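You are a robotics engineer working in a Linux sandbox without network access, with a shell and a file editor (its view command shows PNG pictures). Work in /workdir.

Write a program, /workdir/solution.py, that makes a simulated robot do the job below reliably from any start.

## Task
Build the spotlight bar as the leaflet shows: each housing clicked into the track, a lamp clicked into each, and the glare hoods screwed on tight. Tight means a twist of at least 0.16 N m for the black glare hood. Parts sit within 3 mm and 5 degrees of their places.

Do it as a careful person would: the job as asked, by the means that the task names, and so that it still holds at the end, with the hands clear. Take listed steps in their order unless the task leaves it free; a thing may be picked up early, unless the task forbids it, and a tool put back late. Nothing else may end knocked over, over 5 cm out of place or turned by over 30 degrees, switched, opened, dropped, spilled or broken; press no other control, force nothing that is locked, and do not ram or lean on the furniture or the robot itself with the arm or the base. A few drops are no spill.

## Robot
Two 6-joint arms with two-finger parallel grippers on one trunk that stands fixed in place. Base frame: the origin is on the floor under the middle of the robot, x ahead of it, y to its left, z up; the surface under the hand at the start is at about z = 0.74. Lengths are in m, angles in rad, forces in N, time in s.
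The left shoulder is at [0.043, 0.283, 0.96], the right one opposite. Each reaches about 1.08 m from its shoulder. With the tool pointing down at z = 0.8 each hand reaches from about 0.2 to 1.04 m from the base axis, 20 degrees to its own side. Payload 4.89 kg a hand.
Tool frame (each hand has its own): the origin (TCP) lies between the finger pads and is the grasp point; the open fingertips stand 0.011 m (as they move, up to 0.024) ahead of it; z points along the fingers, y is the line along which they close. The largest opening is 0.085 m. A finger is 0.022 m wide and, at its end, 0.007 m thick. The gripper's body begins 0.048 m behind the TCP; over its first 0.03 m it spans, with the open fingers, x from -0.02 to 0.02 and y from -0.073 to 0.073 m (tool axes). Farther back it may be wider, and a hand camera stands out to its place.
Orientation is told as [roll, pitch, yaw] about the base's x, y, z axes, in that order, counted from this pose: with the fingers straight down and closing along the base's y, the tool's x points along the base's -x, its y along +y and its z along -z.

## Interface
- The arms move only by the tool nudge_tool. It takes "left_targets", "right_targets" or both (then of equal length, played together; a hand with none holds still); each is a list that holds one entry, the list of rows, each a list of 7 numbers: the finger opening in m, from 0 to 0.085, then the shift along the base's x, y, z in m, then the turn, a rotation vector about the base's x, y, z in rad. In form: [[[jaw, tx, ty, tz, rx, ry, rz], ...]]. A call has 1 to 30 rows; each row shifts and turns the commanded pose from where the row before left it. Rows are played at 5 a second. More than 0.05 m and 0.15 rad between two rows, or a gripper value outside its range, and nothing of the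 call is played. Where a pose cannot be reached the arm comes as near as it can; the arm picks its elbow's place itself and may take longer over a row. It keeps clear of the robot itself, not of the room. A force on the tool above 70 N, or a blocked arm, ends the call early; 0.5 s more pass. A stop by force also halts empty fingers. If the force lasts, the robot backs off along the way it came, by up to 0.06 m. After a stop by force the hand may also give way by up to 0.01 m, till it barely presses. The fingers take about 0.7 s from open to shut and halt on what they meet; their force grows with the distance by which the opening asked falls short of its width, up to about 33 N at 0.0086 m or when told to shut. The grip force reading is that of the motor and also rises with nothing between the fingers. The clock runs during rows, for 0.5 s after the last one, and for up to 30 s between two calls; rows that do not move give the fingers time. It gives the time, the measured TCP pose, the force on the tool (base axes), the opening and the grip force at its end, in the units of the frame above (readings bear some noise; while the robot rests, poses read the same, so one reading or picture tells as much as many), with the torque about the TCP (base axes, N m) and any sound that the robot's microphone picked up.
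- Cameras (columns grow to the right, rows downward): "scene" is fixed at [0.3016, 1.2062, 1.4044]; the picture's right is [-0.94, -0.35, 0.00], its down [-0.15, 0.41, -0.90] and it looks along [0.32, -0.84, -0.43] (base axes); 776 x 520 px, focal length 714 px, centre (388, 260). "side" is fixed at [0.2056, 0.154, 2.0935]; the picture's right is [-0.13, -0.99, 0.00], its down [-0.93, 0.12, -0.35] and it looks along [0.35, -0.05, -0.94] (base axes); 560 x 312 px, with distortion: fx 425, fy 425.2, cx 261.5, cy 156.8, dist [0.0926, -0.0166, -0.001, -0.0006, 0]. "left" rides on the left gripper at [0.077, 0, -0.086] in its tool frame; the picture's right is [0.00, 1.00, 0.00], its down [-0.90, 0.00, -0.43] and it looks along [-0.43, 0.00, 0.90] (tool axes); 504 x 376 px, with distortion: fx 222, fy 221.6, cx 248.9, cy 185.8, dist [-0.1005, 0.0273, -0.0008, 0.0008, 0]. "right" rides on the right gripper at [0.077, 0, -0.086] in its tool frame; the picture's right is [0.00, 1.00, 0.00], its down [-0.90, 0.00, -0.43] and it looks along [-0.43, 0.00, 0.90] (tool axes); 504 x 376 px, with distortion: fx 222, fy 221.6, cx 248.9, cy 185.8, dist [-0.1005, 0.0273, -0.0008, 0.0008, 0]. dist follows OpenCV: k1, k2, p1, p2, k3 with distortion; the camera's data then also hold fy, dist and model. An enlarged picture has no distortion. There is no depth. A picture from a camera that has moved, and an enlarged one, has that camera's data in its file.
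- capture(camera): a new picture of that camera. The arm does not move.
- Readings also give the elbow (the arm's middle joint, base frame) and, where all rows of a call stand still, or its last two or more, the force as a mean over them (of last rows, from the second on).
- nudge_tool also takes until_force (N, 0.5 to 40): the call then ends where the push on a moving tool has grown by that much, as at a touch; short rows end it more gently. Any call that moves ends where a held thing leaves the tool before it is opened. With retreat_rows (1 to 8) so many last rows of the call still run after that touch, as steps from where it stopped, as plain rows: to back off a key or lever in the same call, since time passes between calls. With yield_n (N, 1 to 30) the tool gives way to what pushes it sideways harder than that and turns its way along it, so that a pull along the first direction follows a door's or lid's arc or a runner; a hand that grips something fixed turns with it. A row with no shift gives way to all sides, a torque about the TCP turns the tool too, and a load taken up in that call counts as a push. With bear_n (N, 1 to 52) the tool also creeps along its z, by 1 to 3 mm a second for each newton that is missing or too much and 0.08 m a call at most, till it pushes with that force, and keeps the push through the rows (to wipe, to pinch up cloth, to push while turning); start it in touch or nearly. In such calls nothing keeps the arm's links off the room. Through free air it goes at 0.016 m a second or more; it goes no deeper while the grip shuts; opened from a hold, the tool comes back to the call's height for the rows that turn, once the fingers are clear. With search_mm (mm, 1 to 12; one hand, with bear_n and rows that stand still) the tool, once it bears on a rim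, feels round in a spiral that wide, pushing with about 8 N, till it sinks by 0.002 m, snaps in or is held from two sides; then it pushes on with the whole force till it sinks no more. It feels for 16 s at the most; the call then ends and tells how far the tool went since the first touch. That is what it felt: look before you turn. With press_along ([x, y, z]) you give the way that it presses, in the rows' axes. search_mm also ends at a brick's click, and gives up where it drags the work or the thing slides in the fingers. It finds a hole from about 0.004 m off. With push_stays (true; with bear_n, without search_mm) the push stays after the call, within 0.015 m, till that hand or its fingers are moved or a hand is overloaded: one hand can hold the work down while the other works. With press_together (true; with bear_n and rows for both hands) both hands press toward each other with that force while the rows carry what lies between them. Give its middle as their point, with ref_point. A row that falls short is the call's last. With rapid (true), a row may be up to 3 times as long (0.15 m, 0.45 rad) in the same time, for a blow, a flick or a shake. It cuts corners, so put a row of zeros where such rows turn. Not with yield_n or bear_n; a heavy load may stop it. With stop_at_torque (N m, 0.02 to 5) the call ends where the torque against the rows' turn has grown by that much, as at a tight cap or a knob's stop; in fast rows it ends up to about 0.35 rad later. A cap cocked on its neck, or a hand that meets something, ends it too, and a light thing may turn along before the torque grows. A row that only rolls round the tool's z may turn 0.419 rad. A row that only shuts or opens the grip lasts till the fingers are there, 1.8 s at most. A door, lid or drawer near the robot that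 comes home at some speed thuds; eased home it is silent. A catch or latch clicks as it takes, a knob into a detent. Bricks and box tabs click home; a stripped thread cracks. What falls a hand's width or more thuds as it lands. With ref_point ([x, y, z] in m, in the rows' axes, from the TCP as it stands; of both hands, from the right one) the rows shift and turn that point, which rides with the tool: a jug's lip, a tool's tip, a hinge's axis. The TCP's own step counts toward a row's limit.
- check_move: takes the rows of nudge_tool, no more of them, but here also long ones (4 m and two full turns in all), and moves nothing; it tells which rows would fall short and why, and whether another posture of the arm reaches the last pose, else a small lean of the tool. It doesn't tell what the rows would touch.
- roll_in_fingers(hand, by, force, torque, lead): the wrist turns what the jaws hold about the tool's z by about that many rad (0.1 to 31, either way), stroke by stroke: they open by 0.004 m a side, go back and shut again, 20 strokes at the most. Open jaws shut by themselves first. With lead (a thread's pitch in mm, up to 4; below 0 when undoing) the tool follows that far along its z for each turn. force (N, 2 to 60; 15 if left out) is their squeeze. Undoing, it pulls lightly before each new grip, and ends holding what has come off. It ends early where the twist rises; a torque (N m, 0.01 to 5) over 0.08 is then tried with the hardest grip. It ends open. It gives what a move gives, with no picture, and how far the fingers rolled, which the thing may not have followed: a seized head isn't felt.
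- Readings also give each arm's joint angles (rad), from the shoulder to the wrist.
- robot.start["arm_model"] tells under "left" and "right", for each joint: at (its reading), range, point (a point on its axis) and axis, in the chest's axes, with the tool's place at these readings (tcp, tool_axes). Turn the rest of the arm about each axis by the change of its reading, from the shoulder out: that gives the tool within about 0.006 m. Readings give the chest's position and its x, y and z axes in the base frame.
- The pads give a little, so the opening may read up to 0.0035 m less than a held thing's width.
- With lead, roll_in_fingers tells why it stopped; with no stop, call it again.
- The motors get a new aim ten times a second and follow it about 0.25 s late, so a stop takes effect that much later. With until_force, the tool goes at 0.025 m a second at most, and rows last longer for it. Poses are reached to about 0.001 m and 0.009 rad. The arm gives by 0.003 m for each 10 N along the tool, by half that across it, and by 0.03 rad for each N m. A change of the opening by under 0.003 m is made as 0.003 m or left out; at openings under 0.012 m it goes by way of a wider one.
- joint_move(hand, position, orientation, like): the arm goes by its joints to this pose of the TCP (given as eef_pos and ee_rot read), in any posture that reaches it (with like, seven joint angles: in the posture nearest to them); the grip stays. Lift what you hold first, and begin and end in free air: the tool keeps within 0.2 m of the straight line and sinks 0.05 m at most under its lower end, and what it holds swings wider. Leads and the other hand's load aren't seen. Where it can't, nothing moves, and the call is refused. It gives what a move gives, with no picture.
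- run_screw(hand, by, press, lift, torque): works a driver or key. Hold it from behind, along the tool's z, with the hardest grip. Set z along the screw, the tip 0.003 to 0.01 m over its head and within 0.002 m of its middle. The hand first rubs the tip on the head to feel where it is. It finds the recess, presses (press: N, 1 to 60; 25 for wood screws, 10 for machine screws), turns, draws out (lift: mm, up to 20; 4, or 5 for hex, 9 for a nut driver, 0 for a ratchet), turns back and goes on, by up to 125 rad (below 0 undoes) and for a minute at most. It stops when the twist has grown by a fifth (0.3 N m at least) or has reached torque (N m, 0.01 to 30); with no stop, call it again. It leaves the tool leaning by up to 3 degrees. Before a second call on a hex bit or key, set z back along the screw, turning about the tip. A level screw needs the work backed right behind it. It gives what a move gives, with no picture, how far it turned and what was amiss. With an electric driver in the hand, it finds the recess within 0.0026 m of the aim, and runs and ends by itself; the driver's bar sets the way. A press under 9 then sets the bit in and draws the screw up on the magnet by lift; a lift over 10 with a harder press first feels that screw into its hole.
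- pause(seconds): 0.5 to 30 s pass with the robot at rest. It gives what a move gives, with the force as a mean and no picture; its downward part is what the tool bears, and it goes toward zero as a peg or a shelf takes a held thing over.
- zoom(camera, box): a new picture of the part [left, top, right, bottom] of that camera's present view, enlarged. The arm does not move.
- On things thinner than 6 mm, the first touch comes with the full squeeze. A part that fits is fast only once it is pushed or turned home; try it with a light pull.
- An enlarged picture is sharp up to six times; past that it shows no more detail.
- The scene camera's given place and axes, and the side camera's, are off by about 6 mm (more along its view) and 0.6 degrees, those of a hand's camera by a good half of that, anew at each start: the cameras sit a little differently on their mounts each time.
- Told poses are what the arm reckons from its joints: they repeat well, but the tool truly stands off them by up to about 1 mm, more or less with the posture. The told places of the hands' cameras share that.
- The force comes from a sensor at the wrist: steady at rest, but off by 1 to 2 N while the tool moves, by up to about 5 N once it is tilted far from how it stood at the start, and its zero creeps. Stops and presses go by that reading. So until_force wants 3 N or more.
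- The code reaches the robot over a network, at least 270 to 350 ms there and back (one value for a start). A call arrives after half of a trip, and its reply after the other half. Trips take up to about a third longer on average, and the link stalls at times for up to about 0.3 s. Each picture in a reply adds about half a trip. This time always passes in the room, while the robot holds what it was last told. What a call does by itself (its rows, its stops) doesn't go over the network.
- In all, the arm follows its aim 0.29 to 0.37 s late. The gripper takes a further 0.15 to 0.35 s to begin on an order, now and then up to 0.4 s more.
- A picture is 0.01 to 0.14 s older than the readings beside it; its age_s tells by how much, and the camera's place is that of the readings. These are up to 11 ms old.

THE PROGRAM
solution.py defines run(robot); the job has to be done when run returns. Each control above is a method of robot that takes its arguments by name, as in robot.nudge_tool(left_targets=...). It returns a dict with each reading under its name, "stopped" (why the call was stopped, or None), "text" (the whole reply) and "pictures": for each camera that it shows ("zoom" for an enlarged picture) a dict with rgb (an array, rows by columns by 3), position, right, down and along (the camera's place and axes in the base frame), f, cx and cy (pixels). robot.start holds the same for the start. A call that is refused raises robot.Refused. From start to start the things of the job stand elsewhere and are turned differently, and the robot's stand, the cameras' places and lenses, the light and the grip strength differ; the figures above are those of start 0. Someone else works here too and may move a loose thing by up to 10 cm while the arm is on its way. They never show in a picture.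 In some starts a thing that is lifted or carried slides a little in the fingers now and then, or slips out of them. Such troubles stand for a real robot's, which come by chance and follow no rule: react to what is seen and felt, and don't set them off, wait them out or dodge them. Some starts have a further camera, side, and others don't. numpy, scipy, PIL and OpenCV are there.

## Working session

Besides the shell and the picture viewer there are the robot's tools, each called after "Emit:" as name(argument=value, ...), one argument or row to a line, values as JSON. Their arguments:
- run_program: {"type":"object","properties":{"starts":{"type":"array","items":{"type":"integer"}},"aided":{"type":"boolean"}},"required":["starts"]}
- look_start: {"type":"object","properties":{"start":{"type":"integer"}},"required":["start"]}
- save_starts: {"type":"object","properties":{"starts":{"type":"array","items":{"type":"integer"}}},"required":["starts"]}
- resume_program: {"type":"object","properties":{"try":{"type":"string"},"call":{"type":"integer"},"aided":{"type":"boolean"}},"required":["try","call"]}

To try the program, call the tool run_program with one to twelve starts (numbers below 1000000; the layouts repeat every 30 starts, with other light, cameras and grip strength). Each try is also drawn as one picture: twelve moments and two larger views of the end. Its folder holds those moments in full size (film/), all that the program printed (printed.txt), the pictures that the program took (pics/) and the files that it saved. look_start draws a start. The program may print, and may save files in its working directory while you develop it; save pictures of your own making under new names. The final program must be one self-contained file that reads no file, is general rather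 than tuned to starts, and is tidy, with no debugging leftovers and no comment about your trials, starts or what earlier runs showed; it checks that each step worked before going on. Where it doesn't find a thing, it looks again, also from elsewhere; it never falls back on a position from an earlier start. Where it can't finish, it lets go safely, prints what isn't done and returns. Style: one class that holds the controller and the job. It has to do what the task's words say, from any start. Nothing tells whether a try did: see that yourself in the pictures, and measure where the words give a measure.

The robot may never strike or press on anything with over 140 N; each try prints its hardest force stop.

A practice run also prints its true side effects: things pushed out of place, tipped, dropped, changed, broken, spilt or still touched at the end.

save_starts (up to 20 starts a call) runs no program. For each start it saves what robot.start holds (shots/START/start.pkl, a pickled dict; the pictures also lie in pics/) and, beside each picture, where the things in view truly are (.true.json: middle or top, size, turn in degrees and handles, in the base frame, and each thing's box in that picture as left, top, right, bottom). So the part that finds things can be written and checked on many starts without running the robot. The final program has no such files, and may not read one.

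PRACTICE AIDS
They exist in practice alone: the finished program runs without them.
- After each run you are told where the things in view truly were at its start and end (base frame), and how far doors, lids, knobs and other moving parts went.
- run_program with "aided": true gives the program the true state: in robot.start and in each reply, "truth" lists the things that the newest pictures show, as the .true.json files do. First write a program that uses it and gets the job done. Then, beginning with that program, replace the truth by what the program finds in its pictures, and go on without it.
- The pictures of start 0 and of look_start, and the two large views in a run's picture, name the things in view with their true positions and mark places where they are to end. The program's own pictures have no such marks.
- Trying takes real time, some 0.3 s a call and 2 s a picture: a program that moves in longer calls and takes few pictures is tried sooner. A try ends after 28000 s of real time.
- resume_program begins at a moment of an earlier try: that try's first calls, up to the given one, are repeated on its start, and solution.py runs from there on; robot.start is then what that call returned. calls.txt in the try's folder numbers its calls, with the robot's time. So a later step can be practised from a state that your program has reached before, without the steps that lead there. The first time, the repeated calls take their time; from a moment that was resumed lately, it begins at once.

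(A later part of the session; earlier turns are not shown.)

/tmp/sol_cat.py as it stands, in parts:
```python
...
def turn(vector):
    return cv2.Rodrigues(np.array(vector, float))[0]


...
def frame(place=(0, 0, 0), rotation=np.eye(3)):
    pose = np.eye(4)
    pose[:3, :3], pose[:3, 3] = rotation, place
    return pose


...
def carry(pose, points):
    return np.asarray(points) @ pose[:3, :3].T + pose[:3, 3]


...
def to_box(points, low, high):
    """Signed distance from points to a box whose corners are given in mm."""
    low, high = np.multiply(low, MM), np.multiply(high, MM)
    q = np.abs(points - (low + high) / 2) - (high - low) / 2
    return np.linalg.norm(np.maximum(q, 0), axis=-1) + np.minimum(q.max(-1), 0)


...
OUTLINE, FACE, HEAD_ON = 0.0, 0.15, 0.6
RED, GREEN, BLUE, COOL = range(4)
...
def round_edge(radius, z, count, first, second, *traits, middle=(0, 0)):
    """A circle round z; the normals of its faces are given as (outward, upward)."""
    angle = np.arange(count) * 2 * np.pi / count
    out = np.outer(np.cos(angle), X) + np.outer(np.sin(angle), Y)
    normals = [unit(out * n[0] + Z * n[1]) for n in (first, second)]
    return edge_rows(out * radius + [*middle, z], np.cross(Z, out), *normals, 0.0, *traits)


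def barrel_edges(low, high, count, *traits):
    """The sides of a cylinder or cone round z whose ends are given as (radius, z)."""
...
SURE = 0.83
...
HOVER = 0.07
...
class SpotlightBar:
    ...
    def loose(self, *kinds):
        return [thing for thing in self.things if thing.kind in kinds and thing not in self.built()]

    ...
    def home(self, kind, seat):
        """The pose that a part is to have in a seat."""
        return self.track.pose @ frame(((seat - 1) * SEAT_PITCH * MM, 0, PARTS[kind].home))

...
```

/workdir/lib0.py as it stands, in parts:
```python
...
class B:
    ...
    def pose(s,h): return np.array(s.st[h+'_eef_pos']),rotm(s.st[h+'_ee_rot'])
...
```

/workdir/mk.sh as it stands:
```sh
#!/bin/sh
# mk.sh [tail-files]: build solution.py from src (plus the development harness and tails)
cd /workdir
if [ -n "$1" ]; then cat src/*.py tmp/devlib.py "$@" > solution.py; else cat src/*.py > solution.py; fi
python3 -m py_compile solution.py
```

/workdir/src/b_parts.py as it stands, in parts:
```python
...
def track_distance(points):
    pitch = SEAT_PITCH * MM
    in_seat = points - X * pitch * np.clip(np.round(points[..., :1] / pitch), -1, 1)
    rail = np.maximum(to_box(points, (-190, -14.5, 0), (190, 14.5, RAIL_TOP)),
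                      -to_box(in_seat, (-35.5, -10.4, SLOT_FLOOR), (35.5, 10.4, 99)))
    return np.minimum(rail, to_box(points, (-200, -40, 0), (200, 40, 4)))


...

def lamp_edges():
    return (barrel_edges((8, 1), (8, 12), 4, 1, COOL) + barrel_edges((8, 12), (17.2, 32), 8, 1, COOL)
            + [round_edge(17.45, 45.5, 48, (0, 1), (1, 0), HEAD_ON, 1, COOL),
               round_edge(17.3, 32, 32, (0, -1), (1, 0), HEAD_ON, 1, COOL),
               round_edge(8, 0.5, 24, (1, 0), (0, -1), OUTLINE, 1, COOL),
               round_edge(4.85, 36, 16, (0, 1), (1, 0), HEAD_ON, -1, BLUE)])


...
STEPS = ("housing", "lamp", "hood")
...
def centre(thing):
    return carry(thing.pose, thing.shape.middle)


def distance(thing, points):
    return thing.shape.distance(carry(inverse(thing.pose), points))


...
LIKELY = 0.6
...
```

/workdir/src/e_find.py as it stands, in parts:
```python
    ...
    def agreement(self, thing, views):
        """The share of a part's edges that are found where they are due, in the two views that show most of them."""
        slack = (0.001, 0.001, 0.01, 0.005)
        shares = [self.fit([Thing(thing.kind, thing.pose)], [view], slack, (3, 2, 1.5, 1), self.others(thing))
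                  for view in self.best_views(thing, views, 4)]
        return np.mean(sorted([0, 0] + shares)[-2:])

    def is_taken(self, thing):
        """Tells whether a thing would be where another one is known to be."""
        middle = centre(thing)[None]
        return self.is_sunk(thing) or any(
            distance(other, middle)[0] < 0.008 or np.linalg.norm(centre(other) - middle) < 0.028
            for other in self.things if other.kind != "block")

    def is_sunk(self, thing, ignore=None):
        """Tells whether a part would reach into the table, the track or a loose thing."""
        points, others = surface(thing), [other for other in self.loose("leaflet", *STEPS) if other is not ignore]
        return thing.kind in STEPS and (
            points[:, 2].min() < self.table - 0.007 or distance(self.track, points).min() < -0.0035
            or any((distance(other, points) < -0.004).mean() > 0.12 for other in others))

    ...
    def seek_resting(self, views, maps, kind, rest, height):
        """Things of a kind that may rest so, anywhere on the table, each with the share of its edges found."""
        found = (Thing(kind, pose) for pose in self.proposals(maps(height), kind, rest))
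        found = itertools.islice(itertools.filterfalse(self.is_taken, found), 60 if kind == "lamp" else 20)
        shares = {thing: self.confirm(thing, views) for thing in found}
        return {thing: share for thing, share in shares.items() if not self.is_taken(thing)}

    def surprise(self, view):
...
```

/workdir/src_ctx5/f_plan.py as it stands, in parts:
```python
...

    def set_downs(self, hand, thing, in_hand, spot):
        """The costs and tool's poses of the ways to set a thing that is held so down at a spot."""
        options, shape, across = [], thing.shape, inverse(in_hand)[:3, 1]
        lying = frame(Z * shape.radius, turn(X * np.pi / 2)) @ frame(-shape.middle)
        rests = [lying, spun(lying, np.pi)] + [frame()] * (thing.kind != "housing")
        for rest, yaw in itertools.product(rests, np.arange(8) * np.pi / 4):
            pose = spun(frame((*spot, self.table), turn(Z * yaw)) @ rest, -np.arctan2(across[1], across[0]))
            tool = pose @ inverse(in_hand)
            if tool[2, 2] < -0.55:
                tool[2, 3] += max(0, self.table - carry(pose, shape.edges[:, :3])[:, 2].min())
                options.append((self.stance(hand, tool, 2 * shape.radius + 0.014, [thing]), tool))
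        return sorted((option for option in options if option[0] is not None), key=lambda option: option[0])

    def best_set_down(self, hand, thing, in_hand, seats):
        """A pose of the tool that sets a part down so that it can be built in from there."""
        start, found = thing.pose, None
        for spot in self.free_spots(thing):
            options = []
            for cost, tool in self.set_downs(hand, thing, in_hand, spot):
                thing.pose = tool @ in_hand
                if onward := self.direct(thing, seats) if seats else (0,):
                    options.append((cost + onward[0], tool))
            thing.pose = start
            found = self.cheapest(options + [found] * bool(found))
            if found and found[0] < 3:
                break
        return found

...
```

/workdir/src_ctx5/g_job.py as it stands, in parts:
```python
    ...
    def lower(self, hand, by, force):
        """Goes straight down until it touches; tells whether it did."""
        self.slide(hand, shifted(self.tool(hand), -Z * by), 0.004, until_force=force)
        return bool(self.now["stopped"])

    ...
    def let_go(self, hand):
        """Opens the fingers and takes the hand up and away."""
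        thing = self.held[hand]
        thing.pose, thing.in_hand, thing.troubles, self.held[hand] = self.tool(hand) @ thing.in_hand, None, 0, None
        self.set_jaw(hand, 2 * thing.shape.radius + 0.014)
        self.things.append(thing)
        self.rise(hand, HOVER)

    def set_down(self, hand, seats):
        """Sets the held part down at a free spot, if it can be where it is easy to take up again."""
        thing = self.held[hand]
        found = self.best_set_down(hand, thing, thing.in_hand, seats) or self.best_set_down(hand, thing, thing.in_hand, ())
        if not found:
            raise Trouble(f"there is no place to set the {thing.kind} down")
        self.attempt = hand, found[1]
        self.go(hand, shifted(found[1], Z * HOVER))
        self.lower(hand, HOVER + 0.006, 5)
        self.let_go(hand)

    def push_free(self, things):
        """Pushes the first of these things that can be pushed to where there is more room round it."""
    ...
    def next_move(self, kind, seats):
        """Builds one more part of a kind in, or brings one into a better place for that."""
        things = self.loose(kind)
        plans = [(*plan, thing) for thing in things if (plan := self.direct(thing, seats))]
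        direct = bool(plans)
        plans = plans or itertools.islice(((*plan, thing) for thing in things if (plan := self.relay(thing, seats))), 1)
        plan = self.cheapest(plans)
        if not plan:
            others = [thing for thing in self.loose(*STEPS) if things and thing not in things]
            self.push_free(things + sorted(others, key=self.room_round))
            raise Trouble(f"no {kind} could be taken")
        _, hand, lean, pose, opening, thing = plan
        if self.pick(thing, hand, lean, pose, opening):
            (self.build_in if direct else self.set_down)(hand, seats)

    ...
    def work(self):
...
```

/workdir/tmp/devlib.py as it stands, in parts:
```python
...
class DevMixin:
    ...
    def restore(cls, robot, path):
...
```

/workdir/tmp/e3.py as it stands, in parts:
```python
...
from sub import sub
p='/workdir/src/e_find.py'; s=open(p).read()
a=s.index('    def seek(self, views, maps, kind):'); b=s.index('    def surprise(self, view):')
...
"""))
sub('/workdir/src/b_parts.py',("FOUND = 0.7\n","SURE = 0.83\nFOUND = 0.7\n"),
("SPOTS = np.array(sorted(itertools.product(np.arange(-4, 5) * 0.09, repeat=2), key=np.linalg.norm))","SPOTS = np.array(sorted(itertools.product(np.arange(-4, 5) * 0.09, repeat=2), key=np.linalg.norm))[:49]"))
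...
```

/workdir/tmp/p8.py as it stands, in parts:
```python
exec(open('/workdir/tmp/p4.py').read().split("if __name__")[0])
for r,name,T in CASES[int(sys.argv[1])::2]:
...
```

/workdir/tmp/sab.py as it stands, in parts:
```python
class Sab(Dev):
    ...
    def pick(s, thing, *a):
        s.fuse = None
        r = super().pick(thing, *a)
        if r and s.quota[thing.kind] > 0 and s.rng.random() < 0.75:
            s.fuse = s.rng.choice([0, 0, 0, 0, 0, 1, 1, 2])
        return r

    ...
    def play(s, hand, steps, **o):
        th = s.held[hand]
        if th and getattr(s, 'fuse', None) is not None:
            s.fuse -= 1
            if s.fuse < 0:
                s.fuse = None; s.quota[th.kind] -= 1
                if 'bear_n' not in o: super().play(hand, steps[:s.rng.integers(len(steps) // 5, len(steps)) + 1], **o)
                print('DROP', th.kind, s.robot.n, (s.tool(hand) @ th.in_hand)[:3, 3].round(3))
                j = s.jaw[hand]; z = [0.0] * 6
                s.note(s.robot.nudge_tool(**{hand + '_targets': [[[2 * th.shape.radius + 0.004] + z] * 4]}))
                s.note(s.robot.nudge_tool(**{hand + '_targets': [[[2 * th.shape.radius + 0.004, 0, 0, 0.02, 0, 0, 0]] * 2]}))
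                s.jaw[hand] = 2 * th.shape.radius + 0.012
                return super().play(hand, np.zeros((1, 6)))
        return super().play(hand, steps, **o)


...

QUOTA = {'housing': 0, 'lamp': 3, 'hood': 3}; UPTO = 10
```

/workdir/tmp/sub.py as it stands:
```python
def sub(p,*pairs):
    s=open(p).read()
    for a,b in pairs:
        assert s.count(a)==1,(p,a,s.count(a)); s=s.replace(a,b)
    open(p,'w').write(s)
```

```bash
cd /workdir; cat > tmp/e4.py <<'EOF'
import sys; sys.path.insert(0,'/workdir/tmp')
from sub import sub
sub('/workdir/src/e_find.py',
("""        return {thing: share for thing, share in shares.items() if not self.is_taken(thing)}
""","""        return {thing: self.agreement(thing, views) if self.calibrated and kind in STEPS else share
                for thing, share in shares.items() if share > LIKELY and not self.is_taken(thing)}
"""),
("distance(self.track, points).min() < -0.0035","distance(self.track, points).min() < -0.003"))
sub('/workdir/src/b_parts.py',
("to_box(points, (-200, -40, 0), (200, 40, 4))","to_box(points, (-200, -40, -9), (200, 40, 4))"),
("""def lamp_edges():
    return (barrel_edges((8, 1), (8, 12), 4, 1, COOL) + barrel_edges((8, 12), (17.2, 32), 8, 1, COOL)
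            + [round_edge(17.45, 45.5, 48, (0, 1), (1, 0), HEAD_ON, 1, COOL),
               round_edge(17.3, 32, 32, (0, -1), (1, 0), HEAD_ON, 1, COOL),
               round_edge(8, 0.5, 24, (1, 0), (0, -1), OUTLINE, 1, COOL),
               round_edge(4.85, 36, 16, (0, 1), (1, 0), HEAD_ON, -1, BLUE)])
""","""def lamp_edges():
    return (barrel_edges((8, 1), (8, 12), 4, 1, COOL) + barrel_edges((8, 12), (17.2, 32), 8, 1, COOL)
            + [round_edge(17.45, 45.5, 48, (0, 1), (1, 0), HEAD_ON, 1, COOL),
               round_edge(17.3, 32, 32, (0, -1), (1, 0), HEAD_ON, 1, COOL),
               round_edge(8, 0.5, 24, (1, 0), (0, -1), OUTLINE, 1, COOL),
               round_edge(4.85, 36, 16, (0, 1), (1, 0), HEAD_ON, -1, BLUE)])
"""))
sub('/workdir/src/f_plan.py',
("""    def set_downs(self, hand, thing, in_hand, spot):""",
"""    def rested(self, shape, pose):
        \"\"\"The pose in which a part comes to rest once it is let go on the table.\"\"\"
        axis, middle = pose[:3, 2], carry(pose, shape.middle) - Z * self.table
        rest = min((rest for rest, _ in shape.rests),
                   key=lambda rest: abs(rest[2, 2] - axis[2]) + abs(carry(rest, shape.middle)[2] - middle[2]))
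        return frame((*middle[:2], self.table), turn(Z * np.arctan2(axis[0], -axis[1]))) @ rest

    def set_downs(self, hand, thing, in_hand, spot):"""),
("thing.pose = tool @ in_hand\n","thing.pose = self.rested(thing.shape, tool @ in_hand)\n"))
sub('/workdir/src/g_job.py',
("""        self.lower(hand, HOVER + 0.006, 5)
        self.let_go(hand)
""","""        self.lower(hand, HOVER + 0.006, 5)
        self.let_go(hand)
        thing.pose = self.rested(thing.shape, thing.pose)
"""),
("""            others = [thing for thing in self.loose(*STEPS) if things and thing not in things]
            self.push_free(things + sorted(others, key=self.room_round))
""","""            places = [*map(centre, things), *(self.home(kind, seat)[:3, 3] for seat in seats if things)]
            near = [thing for thing in self.loose(*STEPS) if thing not in things
                    and any(np.linalg.norm((place - centre(thing))[:2]) < 0.11 for place in places)]
            self.push_free(things + sorted(near, key=self.room_round))
"""))
EOF
python3 tmp/e4.py; grep -n "restore" tmp/*.py | head; cat > tmp/res.py <<'EOF'


def run(robot):
    import io, contextlib, glob
    buf = io.StringIO(); t0 = time.time()
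    S = Dev.restore(robot, CK); S.mount  # state at that call
    try:
        with contextlib.redirect_stdout(buf), contextlib.suppress(SystemError): S.work()
    finally:
        open('log.txt', 'w').write(buf.getvalue())
        L = buf.getvalue().splitlines()
        print('fast', len(S.fast), 'calls', S.robot.n, 'real', round(time.time() - t0), '|', ' | '.join(l.replace('Looking again, since ', '') for l in L if not l.startswith('[') or 'PUSH' in l or 'DOWN' in l or 'fallen' in l))
EOF
ls runs/023_start243/ck_2* runs/023_start259/ck_2*; tail -5 runs/023_start243/calls.txt | cut -c1-200
```

```text
tmp/devlib.py:82:    def restore(cls, robot, path):
tmp/exp2.py:19:    S = Dev.restore(robot, '/workdir/runs/009_start0/ck_held.pkl'); hand = 'left'
tmp/exp3.py:128:    S = Dev.restore(robot, '/workdir/runs/015_start0/ck_seated.pkl'); hand = 'right'; T = S.T
tmp/o19.py:11:    S=Off.restore(None,f'/workdir/tmp/ck_fall{r}.pkl')
tmp/o20.py:4:    S=Off.restore(None,f'/workdir/tmp/ck_fall{r}.pkl'); V=ck(r,'end').views
tmp/o23.py:3:    f=min(glob.glob(d+'/ck_s*.pkl'),key=lambda f:int(f.split('ck_s')[1][:-4])); S=Off.restore(None,f); V=S.views; S.take_stock(V)
tmp/o24.py:16:            S=Off.restore(None,f); S.__class__=V; S.o=[]; v=S.last_view
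tmp/off.py:6:def ck(r,name): return Off.restore(None,f'{rundir(r)}/ck_{name}.pkl')
tmp/p7.py:10:    S=R.restore(None,f); S.log=[]; t0=time.time()
runs/023_start243/ck_206.pkl
runs/023_start243/ck_209_r.pkl
runs/023_start243/ck_257.pkl
runs/023_start243/ck_262_r.pkl
runs/023_start243/ck_280.pkl
runs/023_start243/ck_282_r.pkl
runs/023_start259/ck_201_r.pkl
runs/023_start259/ck_219.pkl
runs/023_start259/ck_222.pkl
runs/023_start259/ck_232.pkl
runs/023_start259/ck_235_r.pkl
runs/023_start259/ck_254.pkl
runs/023_start259/ck_256_r.pkl
runs/023_start259/ck_275.pkl
runs/023_start259/ck_278_r.pkl
278 800.2 s capture
279 803.3 s nudge_tool
280 803.7 s capture
281 834.2 s nudge_tool
282 834.6 s capture
```

```bash
cd /workdir; python3 - <<'EOF'
import sys; sys.path.insert(0,'/workdir/tmp')
from sub import sub
sub('/workdir/tmp/sab.py',("s.rng.choice([0, 0, 0, 0, 0, 1, 1, 2])","s.rng.choice(FUSES)"),("s.rng.integers(len(steps) // 5, len(steps)) + 1","s.rng.integers(len(steps) // 8, int(len(steps) * LATE) + 1) + 1"),
("QUOTA = {'housing': 0, 'lamp': 3, 'hood': 3}; UPTO = 10","QUOTA = {'housing': 0, 'lamp': 3, 'hood': 0}; UPTO = 6; FUSES = [0]; LATE = 0.7"))
EOF
./mk.sh tmp/dev1.py tmp/sab.py; timeout 500 python3 tmp/mock.py 3 7 2>&1 | tail -4
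```

```text
3 [1, 3, 3, 3, 1] ok 10s 152 58 1285 cal5 cal5 hou:l0.8 hou:l0.8 hou:l1.6 DOWN hou:l0.8 lam:r0.0 lam:r0.0 lam:r0.0 hoo:l0.0 [r4.5/0.0] hoo:r0.0 [l4.5/0.0] hoo:l0.0 [l4.5/0.0]
7 [0, 3, 3, 3, 1] ok 10s 155 58 1342 cal5 cal5 hou:l0.8 hou:l0.9 hou:l1.6 DOWN hou:l0.8 lam:r0.0 lam:r0.0 lam:r0.0 hoo:l0.0 [r4.5/0.0] hoo:r0.0 [r4.5/0.0] hoo:r0.0 [r4.5/0.0]
```

Emit:
run_program(
  starts=[334,338,341,343,345,347,349,352],
)

```text
start 334: the program ran to its end; ended at 817 s after 296 calls; force stops 0; side effects: none; picture: runs/025_start334/film.png
truly, at the start (base frame, m): white lighting track middle [0.68, -0.099, 0.753], turned -88.0 degrees; white spot housing middle [0.432, 0.055, 0.762], turned -167.0 degrees; white spot housing middle [0.807, -0.01, 0.762], turned -180.0 degrees; white spot housing middle [0.498, 0.0, 0.762], turned 138.0 degrees; reflector lamp middle [0.733, -0.419, 0.782], turned -103.0 degrees; reflector lamp middle [0.799, -0.435, 0.782], turned -103.0 degrees; reflector lamp middle [0.866, -0.45, 0.782], turned -103.0 degrees; black glare hood middle [0.526, -0.207, 0.762], turned 118.0 degrees; black glare hood middle [0.789, -0.255, 0.762], turned 154.0 degrees; black glare hood middle [0.8, -0.159, 0.762], turned 166.0 degrees; wooden lamp block middle [0.799, -0.435, 0.757], turned -103.0 degrees
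truly, at the end (base frame, m): white lighting track middle [0.679, -0.099, 0.753], turned -88.0 degrees; white spot housing middle [0.684, -0.224, 0.8], turned 92.0 degrees; white spot housing middle [0.675, 0.026, 0.8], turned 92.0 degrees; white spot housing middle [0.679, -0.099, 0.8], turned 92.0 degrees; reflector lamp middle [0.684, -0.224, 0.844], turned -78.0 degrees; reflector lamp middle [0.679, -0.099, 0.844], turned -69.0 degrees; reflector lamp middle [0.675, 0.026, 0.844], turned 66.0 degrees; black glare hood middle [0.526, -0.207, 0.762], turned 118.0 degrees; black glare hood middle [0.784, -0.233, 0.762], turned 160.0 degrees; black glare hood middle [0.8, -0.159, 0.762], turned 166.0 degrees
fast 6 calls 296 real 1100 | DROP lamp 95 [ 0.697 -0.28   0.896] | the lamp!. | [116] fallen lamp [ 0.4976 -0.2652  0.7544] tilt 73 False False 1.0 any | DROP lamp 123 [ 0.802 -0.291  0.86 ] | the lamp!. | [144] fallen lamp [ 0.8083 -0.3737  0.7544] tilt 73 False False 1.0 any | DROP lamp 151 [ 0.777 -0.374  0.846] | the lamp!. | [202] fallen lamp [ 0.7793 -0.3746  0.7633] tilt 0 False False 0.84 any | [217] PUSH FREE lamp [ 0.4972 -0.2649  0.7544] ('right', array([-0.  , -0.06,  0.  ])) | no lamp could be taken. | [241] fallen lamp [ 0.5019 -0.3162  0.7544] tilt 73 False False 0.99 any | [256] PUSH FREE lamp [ 0.8103 -0.3731  0.7544] ('right', array([0.0554, 0.023 , 0.    ])) | no lamp could be taken. | [280] fallen lamp [ 0.8573 -0.3575  0.7544] tilt 73 False False 1.0 any | Not done: 3 of the 3 hoods not screwed on.

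start 338: the program ran to its end; ended at 978 s after 346 calls; force stops 0; side effects: none; picture: runs/025_start338/film.png
truly, at the start (base frame, m): white lighting track middle [0.659, -0.069, 0.753], turned -89.0 degrees; white spot housing middle [0.785, 0.242, 0.762], turned 28.0 degrees; white spot housing middle [0.644, 0.379, 0.762], turned -81.0 degrees; white spot housing middle [0.761, 0.016, 0.762], turned 180.0 degrees; reflector lamp middle [0.635, -0.327, 0.782], turned -100.0 degrees; reflector lamp middle [0.702, -0.34, 0.782], turned -100.0 degrees; reflector lamp middle [0.769, -0.352, 0.782], turned -100.0 degrees; black glare hood middle [0.471, 0.34, 0.762], turned -58.0 degrees; black glare hood middle [0.772, -0.206, 0.762], turned 110.0 degrees; black glare hood middle [0.524, -0.335, 0.762], turned 116.0 degrees; wooden lamp block middle [0.702, -0.34, 0.757], turned -100.0 degrees
truly, at the end (base frame, m): white lighting track middle [0.66, -0.068, 0.753], turned -89.0 degrees; white spot housing middle [0.658, 0.057, 0.8], turned 91.0 degrees; white spot housing middle [0.662, -0.193, 0.8], turned 90.0 degrees; white spot housing middle [0.66, -0.068, 0.8], turned -90.0 degrees; reflector lamp middle [0.66, -0.068, 0.844], turned -11.0 degrees; reflector lamp middle [0.662, -0.193, 0.844], turned -100.0 degrees; reflector lamp middle [0.658, 0.057, 0.844], turned 7.0 degrees; black glare hood middle [0.471, 0.34, 0.762], turned -58.0 degrees; black glare hood middle [0.772, -0.206, 0.762], turned 110.0 degrees; black glare hood middle [0.512, -0.343, 0.762], turned 129.0 degrees
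fast 6 calls 346 real 1391 | the fingers didn't get the housing. | [64] fallen housing [ 0.7559 -0.0323  0.7628] tilt 88 False False 0.89 any | the housing!. | [90] fallen housing [0.8132 0.0048 0.7688] tilt 97 False False 0.91 any | [124] PUSH FREE housing [0.8132 0.0048 0.7688] ('right', array([-0.023 , -0.0554,  0.    ])) | no housing could be taken. | [149] fallen housing [ 0.7925 -0.0403  0.7632] tilt 90 False False 0.92 any | [155] SET DOWN | the lamp!. | [201] fallen lamp [ 0.5399 -0.3758  0.7545] tilt 74 False False 0.85 any | DROP lamp 224 [ 0.756 -0.319  0.905] | the lamp!. | [245] fallen lamp [ 0.7633 -0.291   0.7537] tilt 71 False False 0.89 any | DROP lamp 254 [ 0.68  -0.039  0.903] | the lamp!. | [275] fallen lamp [ 0.7992 -0.01    0.7638] tilt 180 False False 0.92 any | [282] SET DOWN | [304] PUSH FREE lamp [ 0.5391 -0.3759  0.7545] ('right', array([-0.023 , -0.0554,  0.    ])) | no lamp could be taken. | [328] fallen lamp [ 0.5102 -0.4125  0.7545] tilt 73 False False 0.93 any | Not done: 3 of the 3 hoods not screwed on.

start 341: the program ran to its end; ended at 777 s after 277 calls; force stops 0; side effects: none; picture: runs/025_start341/film.png
truly, at the start (base frame, m): white lighting track middle [0.774, 0.119, 0.753], turned 94.0 degrees; white spot housing middle [0.496, 0.27, 0.762], turned -5.0 degrees; white spot housing middle [0.621, 0.3, 0.762], turned 92.0 degrees; white spot housing middle [0.646, 0.461, 0.762], turned 106.0 degrees; reflector lamp middle [0.721, -0.287, 0.782], turned -100.0 degrees; reflector lamp middle [0.788, -0.298, 0.782], turned -100.0 degrees; reflector lamp middle [0.855, -0.309, 0.782], turned -100.0 degrees; black glare hood middle [0.614, 0.122, 0.762], turned -71.0 degrees; black glare hood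 middle [0.555, -0.159, 0.762], turned -144.0 degrees; black glare hood middle [0.657, 0.196, 0.762], turned 91.0 degrees; wooden lamp block middle [0.788, -0.298, 0.757], turned -100.0 degrees; leaflet middle [0.979, 0.117, 0.873], turned -94.0 degrees
truly, at the end (base frame, m): white lighting track middle [0.773, 0.119, 0.753], turned 94.0 degrees; white spot housing middle [0.773, 0.119, 0.8], turned 94.0 degrees; white spot housing middle [0.782, -0.005, 0.8], turned 94.0 degrees; white spot housing middle [0.765, 0.244, 0.8], turned 94.0 degrees; reflector lamp middle [0.782, -0.005, 0.844], turned -66.0 degrees; reflector lamp middle [0.773, 0.119, 0.844], turned -65.0 degrees; reflector lamp middle [0.765, 0.244, 0.844], turned 120.0 degrees; black glare hood middle [0.575, 0.081, 0.762], turned -60.0 degrees; black glare hood middle [0.555, -0.159, 0.762], turned -144.0 degrees; black glare hood middle [0.653, 0.198, 0.762], turned 90.0 degrees
fast 6 calls 277 real 1032 | DROP lamp 130 [ 0.826 -0.137  0.907] | the lamp!. | [151] fallen lamp [ 0.8052 -0.114   0.754 ] tilt 73 False False 0.99 any | DROP lamp 158 [ 0.82  -0.13   0.931] | the lamp!. | [179] fallen lamp [ 0.7683 -0.1161  0.754 ] tilt 73 False False 0.97 any | DROP lamp 188 [0.765 0.156 0.924] | the lamp!. | [208] fallen lamp [0.665  0.1345 0.754 ] tilt 73 False False 0.99 any | [208] PUSH FREE lamp [0.665  0.1345 0.754 ] None | [208] PUSH FREE hood [0.6124 0.1227 0.7622] ('right', array([-0.0424, -0.0424,  0.    ])) | no lamp could be taken. | [232] fallen hood [0.5746 0.0811 0.7622] tilt 0 False False 1.0 any | [232] PUSH FREE lamp [0.6643 0.1349 0.754 ] ('left', array([-0.023 , -0.0554,  0.    ])) | no lamp could be taken. | [256] fallen lamp [0.6495 0.0879 0.754 ] tilt 73 False False 0.99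 any | the lamp isn't in the fingers as it was. | Not done: 3 of the 3 hoods not screwed on.

start 343: the program ran to its end; ended at 802 s after 284 calls; force stops 0; side effects: none; picture: runs/025_start343/film.png
truly, at the start (base frame, m): white lighting track middle [0.743, 0.12, 0.753], turned -92.0 degrees; white spot housing middle [0.689, 0.383, 0.762], turned -177.0 degrees; white spot housing middle [0.869, 0.228, 0.762], turned 145.0 degrees; white spot housing middle [0.554, 0.216, 0.762], turned 42.0 degrees; reflector lamp middle [0.716, -0.181, 0.782], turned -98.0 degrees; reflector lamp middle [0.784, -0.191, 0.782], turned -98.0 degrees; reflector lamp middle [0.851, -0.201, 0.782], turned -98.0 degrees; black glare hood middle [0.677, 0.473, 0.762], turned -174.0 degrees; black glare hood middle [0.562, 0.105, 0.762], turned 14.0 degrees; black glare hood middle [0.49, 0.355, 0.762], turned 106.0 degrees; wooden lamp block middle [0.784, -0.191, 0.757], turned -98.0 degrees; leaflet middle [1.009, 0.125, 0.873], turned -90.0 degrees
truly, at the end (base frame, m): white lighting track middle [0.743, 0.12, 0.753], turned -92.0 degrees; white spot housing middle [0.743, 0.12, 0.8], turned 88.0 degrees; white spot housing middle [0.738, -0.005, 0.8], turned 88.0 degrees; white spot housing middle [0.748, 0.245, 0.8], turned 88.0 degrees; reflector lamp middle [0.738, -0.005, 0.844], turned 174.0 degrees; reflector lamp middle [0.743, 0.12, 0.844], turned -24.0 degrees; reflector lamp middle [0.748, 0.245, 0.844], turned -144.0 degrees; black glare hood middle [0.677, 0.473, 0.762], turned -174.0 degrees; black glare hood middle [0.562, 0.105, 0.762], turned 14.0 degrees; black glare hood middle [0.49, 0.355, 0.762], turned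 106.0 degrees
fast 6 calls 284 real 1037 | [76] SET DOWN | DROP lamp 103 [ 0.753 -0.032  0.909] | the lamp!. | [124] fallen lamp [ 0.9057 -0.1206  0.7546] tilt 73 False False 0.97 any | DROP lamp 132 [ 0.733 -0.033  0.906] | the lamp!. | [153] fallen lamp [ 0.6655 -0.1175  0.7639] tilt 180 False False 0.97 any | DROP lamp 160 [ 0.748 -0.045  0.902] | the lamp!. | [181] fallen lamp [ 0.8101 -0.1101  0.7639] tilt 180 False False 0.92 any | the lamp isn't in the fingers as it was. | [206] SET DOWN | [237] SET DOWN | the lamp!. | [267] fallen lamp [ 0.5559 -0.0198  0.7635] tilt 0 False False 0.9 any | Not done: 3 of the 3 hoods not screwed on.

start 345: the program ran to its end; ended at 836 s after 312 calls; force stops 0; side effects: none; picture: runs/025_start345/film.png
truly, at the start (base frame, m): white lighting track middle [0.528, 0.154, 0.753], turned 178.0 degrees; white spot housing middle [0.739, 0.031, 0.762], turned -65.0 degrees; white spot housing middle [0.63, -0.035, 0.762], turned 165.0 degrees; white spot housing middle [0.705, 0.283, 0.762], turned 78.0 degrees; reflector lamp middle [0.661, -0.336, 0.782], turned -112.0 degrees; reflector lamp middle [0.724, -0.361, 0.782], turned -112.0 degrees; reflector lamp middle [0.787, -0.387, 0.782], turned -112.0 degrees; black glare hood middle [0.807, 0.164, 0.762], turned 133.0 degrees; black glare hood middle [0.589, -0.169, 0.762], turned -95.0 degrees; black glare hood middle [0.713, -0.164, 0.762], turned 83.0 degrees; wooden lamp block middle [0.724, -0.361, 0.757], turned -112.0 degrees; leaflet middle [1.006, -0.043, 0.873], turned -90.0 degrees
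truly, at the end (base frame, m): white lighting track middle [0.528, 0.154, 0.753], turned 178.0 degrees; white spot housing middle [0.528, 0.154, 0.8], turned 178.0 degrees; white spot housing middle [0.403, 0.158, 0.8], turned 178.0 degrees; white spot housing middle [0.653, 0.149, 0.8], turned -2.0 degrees; reflector lamp middle [0.528, 0.154, 0.844], turned -42.0 degrees; reflector lamp middle [0.403, 0.158, 0.844], turned -54.0 degrees; reflector lamp middle [0.653, 0.149, 0.844], turned -54.0 degrees; black glare hood middle [0.807, 0.164, 0.762], turned 133.0 degrees; black glare hood middle [0.589, -0.169, 0.762], turned -95.0 degrees; black glare hood middle [0.713, -0.164, 0.762], turned 83.0 degrees
fast 6 calls 312 real 1193 | DROP lamp 124 [ 0.66  -0.207  0.854] | the lamp!. | [145] fallen lamp [ 0.6596 -0.2069  0.7629] tilt 0 False False 0.92 any | DROP lamp 167 [ 0.594 -0.026  0.866] | the lamp!. | [218] fallen lamp [ 0.5857 -0.0251  0.7819] tilt 0 False False 0.9 any | DROP lamp 228 [0.609 0.025 0.844] | the lamp!. | [278] fallen lamp [0.6105 0.0178 0.7629] tilt 0 False False 0.84 any | Not done: 3 of the 3 hoods not screwed on.

start 347: the program ran to its end; ended at 1827 s after 610 calls; force stops 0; side effects: none; picture: runs/025_start347/film.png
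truly, at the start (base frame, m): white lighting track middle [0.529, -0.154, 0.753], turned -1.0 degrees; white spot housing middle [0.58, 0.189, 0.762], turned -127.0 degrees; white spot housing middle [0.816, 0.241, 0.762], turned 107.0 degrees; white spot housing middle [0.628, 0.009, 0.762], turned -82.0 degrees; reflector lamp middle [0.558, -0.314, 0.782], turned -96.0 degrees; reflector lamp middle [0.626, -0.322, 0.782], turned -96.0 degrees; reflector lamp middle [0.694, -0.329, 0.782], turned -96.0 degrees; black glare hood middle [0.502, 0.087, 0.762], turned -90.0 degrees; black glare hood middle [0.685, 0.318, 0.762], turned 67.0 degrees; black glare hood middle [0.811, 0.024, 0.762], turned -31.0 degrees; wooden lamp block middle [0.626, -0.322, 0.757], turned -96.0 degrees; leaflet middle [0.959, -0.025, 0.873], turned -90.0 degrees
truly, at the end (base frame, m): white lighting track middle [0.522, -0.15, 0.753], turned -1.0 degrees; white spot housing middle [0.397, -0.148, 0.8], turned 179.0 degrees; white spot housing middle [0.647, -0.152, 0.8], turned -1.0 degrees; white spot housing middle [0.522, -0.15, 0.8], turned -1.0 degrees; reflector lamp middle [0.522, -0.15, 0.844], turned 59.0 degrees; reflector lamp middle [0.647, -0.152, 0.844], turned -97.0 degrees; reflector lamp middle [0.659, -0.188, 0.768], turned 60.0 degrees; black glare hood middle [0.502, 0.087, 0.762], turned -90.0 degrees; black glare hood middle [0.685, 0.318, 0.762], turned 67.0 degrees; black glare hood middle [0.811, 0.024, 0.762], turned -31.0 degrees
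fast 5 calls 610 real 3313 | [110] SET DOWN | DROP lamp 137 [ 0.448 -0.197  0.896] | the lamp!. | [158] fallen lamp [ 0.4519 -0.2251  0.7543] tilt 73 False False 0.85 any | DROP lamp 183 [ 0.652 -0.286  0.853] | the lamp!. | DROP lamp 241 [ 0.471 -0.171  0.875] | the lamp!. | [262] fallen lamp [ 0.4134 -0.2222  0.7543] tilt 73 False False 0.94 any | [292] fallen lamp [0.9035 0.6062 0.7543] tilt 74 False False 0.68 any | the lamp isn't where it was. | [360] fallen lamp [ 0.7954 -0.0649  0.7543] tilt 73 False False 0.64 any | the lamp isn't where it was. | no lamp could be taken. | [459] fallen lamp [ 0.7967 -0.0645  0.7543] tilt 73 False False 0.69 any | the lamp isn't where it was. | no lamp could be taken. | [558] fallen lamp [ 0.7936 -0.0613  0.7543] tilt 73 False False 0.66 any | the lamp isn't where it was. | no lamp could be taken. | Not done: 1 of the 3 lamps not clicked in. | Not done: 3 of the 3 hoods not screwed on.

start 349: the program ran to its end; ended at 652 s after 242 calls; force stops 0; side effects: none; picture: runs/025_start349/film.png
truly, at the start (base frame, m): white lighting track middle [0.681, -0.052, 0.753], turned -89.0 degrees; white spot housing middle [0.82, 0.039, 0.762], turned 168.0 degrees; white spot housing middle [0.853, 0.352, 0.762], turned -40.0 degrees; white spot housing middle [0.831, 0.181, 0.762], turned -148.0 degrees; reflector lamp middle [0.658, -0.376, 0.782], turned -77.0 degrees; reflector lamp middle [0.724, -0.362, 0.782], turned -77.0 degrees; reflector lamp middle [0.79, -0.347, 0.782], turned -77.0 degrees; black glare hood middle [0.613, 0.244, 0.762], turned 77.0 degrees; black glare hood middle [0.568, 0.145, 0.762], turned -127.0 degrees; black glare hood middle [0.499, -0.07, 0.762], turned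 155.0 degrees; wooden lamp block middle [0.724, -0.362, 0.757], turned -77.0 degrees
truly, at the end (base frame, m): white lighting track middle [0.681, -0.052, 0.753], turned -89.0 degrees; white spot housing middle [0.681, -0.052, 0.8], turned 91.0 degrees; white spot housing middle [0.683, -0.177, 0.8], turned 91.0 degrees; white spot housing middle [0.68, 0.073, 0.8], turned 91.0 degrees; reflector lamp middle [0.683, -0.177, 0.844], turned -157.0 degrees; reflector lamp middle [0.681, -0.052, 0.844], turned -148.0 degrees; reflector lamp middle [0.68, 0.073, 0.844], turned -133.0 degrees; black glare hood middle [0.613, 0.244, 0.762], turned 77.0 degrees; black glare hood middle [0.568, 0.145, 0.762], turned -127.0 degrees; black glare hood middle [0.499, -0.07, 0.762], turned 155.0 degrees
fast 6 calls 242 real 869 | DROP lamp 93 [ 0.773 -0.282  0.843] | the lamp!. | [114] fallen lamp [ 0.7753 -0.2501  0.7543] tilt 73 False False 0.99 any | DROP lamp 123 [ 0.707 -0.282  0.869] | the lamp!. | [144] fallen lamp [ 0.6689 -0.2826  0.7543] tilt 73 False False 0.99 any | DROP lamp 151 [ 0.672 -0.181  0.891] | the lamp!. | [172] fallen lamp [ 0.748  -0.1323  0.7636] tilt 180 False False 1.0 any | [211] SET DOWN | [233] PUSH IN 2 | Not done: 3 of the 3 hoods not screwed on.

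start 352: the program ran to its end; ended at 862 s after 334 calls; force stops 0; side effects: none; picture: runs/025_start352/film.png
truly, at the start (base frame, m): white lighting track middle [0.705, -0.17, 0.753], turned 66.0 degrees; white spot housing middle [0.521, 0.261, 0.762], turned -150.0 degrees; white spot housing middle [0.677, 0.174, 0.762], turned 135.0 degrees; white spot housing middle [0.607, 0.126, 0.762], turned 56.0 degrees; reflector lamp middle [0.612, -0.437, 0.782], turned -108.0 degrees; reflector lamp middle [0.677, -0.457, 0.782], turned -108.0 degrees; reflector lamp middle [0.742, -0.478, 0.782], turned -108.0 degrees; black glare hood middle [0.511, -0.025, 0.762], turned 156.0 degrees; black glare hood middle [0.487, -0.255, 0.762], turned -123.0 degrees; black glare hood middle [0.508, -0.172, 0.762], turned 124.0 degrees; wooden lamp block middle [0.677, -0.457, 0.757], turned -108.0 degrees
truly, at the end (base frame, m): white lighting track middle [0.705, -0.17, 0.753], turned 66.0 degrees; white spot housing middle [0.654, -0.284, 0.8], turned 66.0 degrees; white spot housing middle [0.756, -0.056, 0.8], turned 66.0 degrees; white spot housing middle [0.705, -0.17, 0.8], turned 66.0 degrees; reflector lamp middle [0.756, -0.056, 0.844], turned -109.0 degrees; reflector lamp middle [0.705, -0.17, 0.844], turned -5.0 degrees; reflector lamp middle [0.654, -0.284, 0.844], turned -72.0 degrees; black glare hood middle [0.511, -0.025, 0.762], turned 156.0 degrees; black glare hood middle [0.487, -0.255, 0.762], turned -123.0 degrees; black glare hood middle [0.508, -0.172, 0.762], turned 124.0 degrees; wooden lamp block middle [0.677, -0.456, 0.757], turned -107.0 degrees
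fast 6 calls 334 real 1169 | the housing!. | [99] fallen housing [0.6469 0.1572 0.7638] tilt 90 False False 0.89 any | DROP lamp 124 [ 0.613 -0.436  0.878] | the lamp!. | [145] fallen lamp [ 0.6119 -0.4357  0.7824] tilt 0 False False 0.95 any | DROP lamp 168 [ 0.661 -0.308  0.909] | the lamp!. | [189] fallen lamp [ 0.6475 -0.3826  0.7639] tilt 180 False False 0.91 any | DROP lamp 198 [ 0.698 -0.355  0.907] | the lamp!. | [219] fallen lamp [ 0.7075 -0.3783  0.7546] tilt 73 False False 0.99 any | [234] PUSH FREE lamp [ 0.6483 -0.3824  0.7639] ('right', array([-0.0554,  0.023 ,  0.    ])) | no lamp could be taken. | [258] fallen lamp [ 0.5981 -0.3633  0.7639] tilt 180 False False 1.0 any | the lamp isn't where it was. | [279] fallen lamp [ 0.5154 -0.3608  0.7639] tilt 180 False False 0.91 any | [285] SET DOWN | the lamp!. | [316] fallen lamp [ 0.49   -0.4201  0.7546] tilt 73 False False 0.97 any | Not done: 3 of the 3 hoods not screwed on.
```

```bash
cd /workdir
grep -n "load lamp" runs/025*/log.txt | sed 's/runs.025_start//' | cut -c1-200; sed -n '/^\[181\] stock/,$p' runs/025_start343/log.txt | cut -c1-130
```

```text
334/log.txt:63:[210] load lamp [-0.2  0.3  0.4] [0.005 0.004 0.004] [0.96]
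334/log.txt:76:[249] load lamp [-0.5  0.2 -0.4] [-0.002  0.007  0.004] [0.8, 0.79, 0.8, 0.46, 0.78, 0.49, 0.48, 0.66, 0.67, 0.64, 0.33, 0.46, 0.37, 0.3, 0.37, 0.37]
334/log.txt:89:[288] load lamp [-0.3  0.4  0.3] [-0.008  0.002  0.003] [0.86, 0.82, 0.8, 0.38, 0.83, 0.43, 0.42, 0.38, 0.34, 0.24, 0.38, 0.34, 0.45, 0.2, 0.17, 0.23]
338/log.txt:68:[209] load lamp [-0.3  0.2  0.2] [0.007 0.003 0.004] [0.98]
338/log.txt:96:[297] load lamp [ 0.   0.3 -0.3] [-0.004 -0.    -0.002] [0.78, 0.45, 0.75, 0.37, 0.77, 0.38, 0.34, 0.2, 0.56, 0.24, 0.35, 0.37, 0.28, 0.23, 0.23, 0.3]
338/log.txt:109:[337] load lamp [-0.2  0.7 -0.2] [-0.004  0.004  0.002] [0.73, 0.73, 0.73, 0.37, 0.75, 0.34, 0.32, 0.53, 0.6, 0.44, 0.36, 0.34, 0.31, 0.23, 0.3, 0.47]
341/log.txt:40:[101] load lamp [-0.5  0.1  0.1] [0.001 0.004 0.   ] [0.99]
341/log.txt:49:[116] load lamp [-0.1  0.1  0.3] [ 0.    -0.     0.001] [0.81, 0.69, 0.4, 0.35, 0.84, 0.38, 0.36, 0.6, 0.62, 0.4, 0.45, 0.43, 0.33, 0.43, 0.47, 0.4]
341/log.txt:90:[267] load lamp [0. 0. 0.] [0. 0. 0.] [0.45, 0.5, 0.64, 0.11, 0.41, 0.47, 0.42, 0.23, 0.2, 0.23, 0.45, 0.4, 0.38, 0.23, 0.2, 0.03]
341/log.txt:93:[269] load lamp [ 0.2 -0.5  0.3] [-0.001 -0.001  0.   ] [0.73, 0.7, 0.2, 0.31, 0.69, 0.48, 0.43, 0.37, 0.3, 0.27, 0.44, 0.49, 0.48, 0.2, 0.17, 0.2]
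343/log.txt:64:[189] load lamp [0. 0. 0.] [0. 0. 0.] [0.63, 0.58, 0.58, 0.46, 0.67, 0.42, 0.42, 0.48, 0.51, 0.31, 0.39, 0.37, 0.39, 0.27, 0.3, 0.13]
343/log.txt:67:[191] load lamp [0.2 1.  0.5] [ 0.002 -0.006  0.001] [0.75, 0.5, 0.58, 0.41, 0.79, 0.39, 0.4, 0.47, 0.53, 0.41, 0.39, 0.34, 0.33, 0.23, 0.2, 0.2]
343/log.txt:79:[221] load lamp [-0.1  1.1  0.4] [ 0.006 -0.001  0.   ] [0.67, 0.55, 0.7, 0.44, 0.71, 0.49, 0.4, 0.6, 0.56, 0.49, 0.47, 0.38, 0.4, 0.33, 0.3, 0.23]
343/log.txt:101:[276] load lamp [-0.6  0.4 -0.4] [-0.005  0.005 -0.003] [0.96]
345/log.txt:46:[153] load lamp [-0.5  0.3 -0.3] [0.009 0.006 0.009] [0.98]
345/log.txt:74:[287] load lamp [-0.5  0.1  0.1] [ 0.006 -0.001  0.004] [0.91]
345/log.txt:82:[304] load lamp [-0.4  0.1 -0.1] [0.001 0.001 0.   ] [0.94]
347/log.txt:52:[168] load lamp [-0.5 -0.4 -0.2] [-0.013  0.001 -0.004] [0.98]
347/log.txt:76:[301] load lamp [ 0.1 -5.8 -4.2] [ 0.094 -0.012  0.064] [0.79, 0.81, 0.83, 0.4, 0.85, 0.4, 0.4, 0.25, 0.93, 0.89, 0.44, 0.41, 0.38, 0.2, 0.27, 0.27]
349/log.txt:59:[180] load lamp [-0.1  0.4 -0.1] [-0.     0.003  0.   ] [0.73, 0.47, 0.72, 0.47, 0.76, 0.38, 0.4, 0.61, 0.56, 0.58, 0.41, 0.32, 0.34, 0.33, 0.23, 0.37]
349/log.txt:67:[198] load lamp [-0.4  1.1  0.4] [0.004 0.008 0.001] [0.69, 0.52, 0.5, 0.38, 0.57, 0.45, 0.45, 0.67, 0.58, 0.62, 0.44, 0.46, 0.47, 0.3, 0.4, 0.2]
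349/log.txt:78:[223] load lamp [  0.8  12.5 -10.5] [ 0.58  -0.008 -0.009] [0.66, 0.51, 0.65, 0.41, 0.68, 0.36, 0.35, 0.5, 0.29, 0.33, 0.41, 0.32, 0.27, 0.8, 0.8, 0.83]
352/log.txt:53:[154] load lamp [-0.4  0.5  0.1] [ 0.012 -0.005  0.004] [0.96]
352/log.txt:79:[227] load lamp [0.2 1.  0.4] [ 0.008  0.003 -0.006] [0.68, 0.61, 0.53, 0.38, 0.65, 0.43, 0.45, 0.53, 0.62, 0.52, 0.34, 0.32, 0.36, 0.23, 0.3, 0.23]
352/log.txt:110:[324] load lamp [ 0.1  0.4 -0.1] [-0.002  0.005  0.002] [0.69, 0.36, 0.6, 0.33, 0.73, 0.33, 0.32, 0.33, 0.42, 0.27, 0.32, 0.29, 0.29, 0.23, 0.43, 0.2]
[181] stock True table 0.7404 trac[0.743, 0.121, 0.754] leaf[0.922, 0.126, 0.762] hood[0.677, 0.473, 0.762] hood[0.562, 0.105, 0.7
[181] PICK lamp right 0.79 [ 0.8889 -0.1464  0.7755] 0.053
[183] sight lamp [0.97] [ 0.9057 -0.1198  0.7546] 72
[189] load lamp [0. 0. 0.] [0. 0. 0.] [0.63, 0.58, 0.58, 0.46, 0.67, 0.42, 0.42, 0.48, 0.51, 0.31, 0.39, 0.37, 0.39, 0.27, 0.3, 0.
[189] RECOVER
Looking again, since the lamp isn't in the fingers as it was.
[191] load lamp [0.2 1.  0.5] [ 0.002 -0.006  0.001] [0.75, 0.5, 0.58, 0.41, 0.79, 0.39, 0.4, 0.47, 0.53, 0.41, 0.39, 0.34, 0.33, 
[192] bar [-0.9  1.2 -0.1] -0.0083 share 0.92
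[193] bar [-0.2  0.3  0.1] -0.0011 share 0.93
[195] left 0.4 [-0.9 -2.5  4.6]
[196] press True 1 [-2.  -4.1 27.5]
[198] PICK lamp left -2.36 [ 0.6544 -0.1123  0.7681] 0.053
[201] sight lamp [0.9] [ 0.6631 -0.117   0.7639] 180
[201] sight lamp [0.88] [ 0.6632 -0.117   0.7639] 180
[206] SET DOWN
[210] PICK lamp right 0.79 [ 0.5581 -0.0001  0.775 ] 0.053
[213] sight lamp [1.0] [ 0.5579 -0.0378  0.7546] 73
[215] sight lamp [1.0] [ 0.5577 -0.0379  0.7546] 73
[221] load lamp [-0.1  1.1  0.4] [ 0.006 -0.001  0.   ] [0.67, 0.55, 0.7, 0.44, 0.71, 0.49, 0.4, 0.6, 0.56, 0.49, 0.47, 0.38, 0.4,
[222] bar [ 0.5 -0.9  0.1] 0.0061 share 0.81
[223] bar [-0.3  0.1  0.1] -0.0005 share 0.98
[225] left 0.2 [-0.7 -2.8  5.9]
[226] press True 1 [-4.8 -5.  27.3]
[228] PICK lamp right -2.36 [ 0.8102 -0.1207  0.7681] 0.044
[230] sight lamp [0.9] [ 0.8095 -0.1118  0.7641] 180
[230] sight lamp [0.9] [ 0.8095 -0.112   0.7642] 180
[230] PICK lamp left -2.36 [ 0.8143 -0.1025  0.7681] 0.053
[233] sight lamp [0.96] [ 0.8102 -0.1084  0.7642] 180
[233] sight lamp [0.96] [ 0.8102 -0.1085  0.7642] 180
[237] SET DOWN
[241] PICK lamp right 0.79 [0.5592 0.001  0.775 ] 0.053
[244] sight lamp [0.94] [ 0.5592 -0.0354  0.7546] 73
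[248] RECOVER
Looking again, since the lamp has slipped out of the fingers.
[267] fallen lamp [ 0.5559 -0.0198  0.7635] tilt 0 False False 0.9 any
[267] stock True table 0.7404 trac[0.743, 0.121, 0.754] leaf[0.922, 0.126, 0.762] hood[0.677, 0.474, 0.762] hood[0.561, 0.106, 0.7
[267] PICK lamp left 0.0 [ 0.5559 -0.0198  0.7981] 0.053
[270] sight lamp [0.94] [ 0.557  -0.0201  0.7634] 0
[270] sight hood [0.98] [0.5618 0.1056 0.7624] 0
[270] sight lamp [0.94] [ 0.557  -0.0201  0.7634] 0
[276] load lamp [-0.6  0.4 -0.4] [-0.005  0.005 -0.003] [0.96]
[277] bar [-0.4  0.  -0.5] 0.0003 share 0.84
[278] bar [-0.2  0.2  0.5] 0.0 share 0.96
[280] left -0.1 [0.5 1.1 2.1]
[281] press True 1 [-3.1  1.3 28.2]
Not done: 3 of the 3 hoods not screwed on.
```

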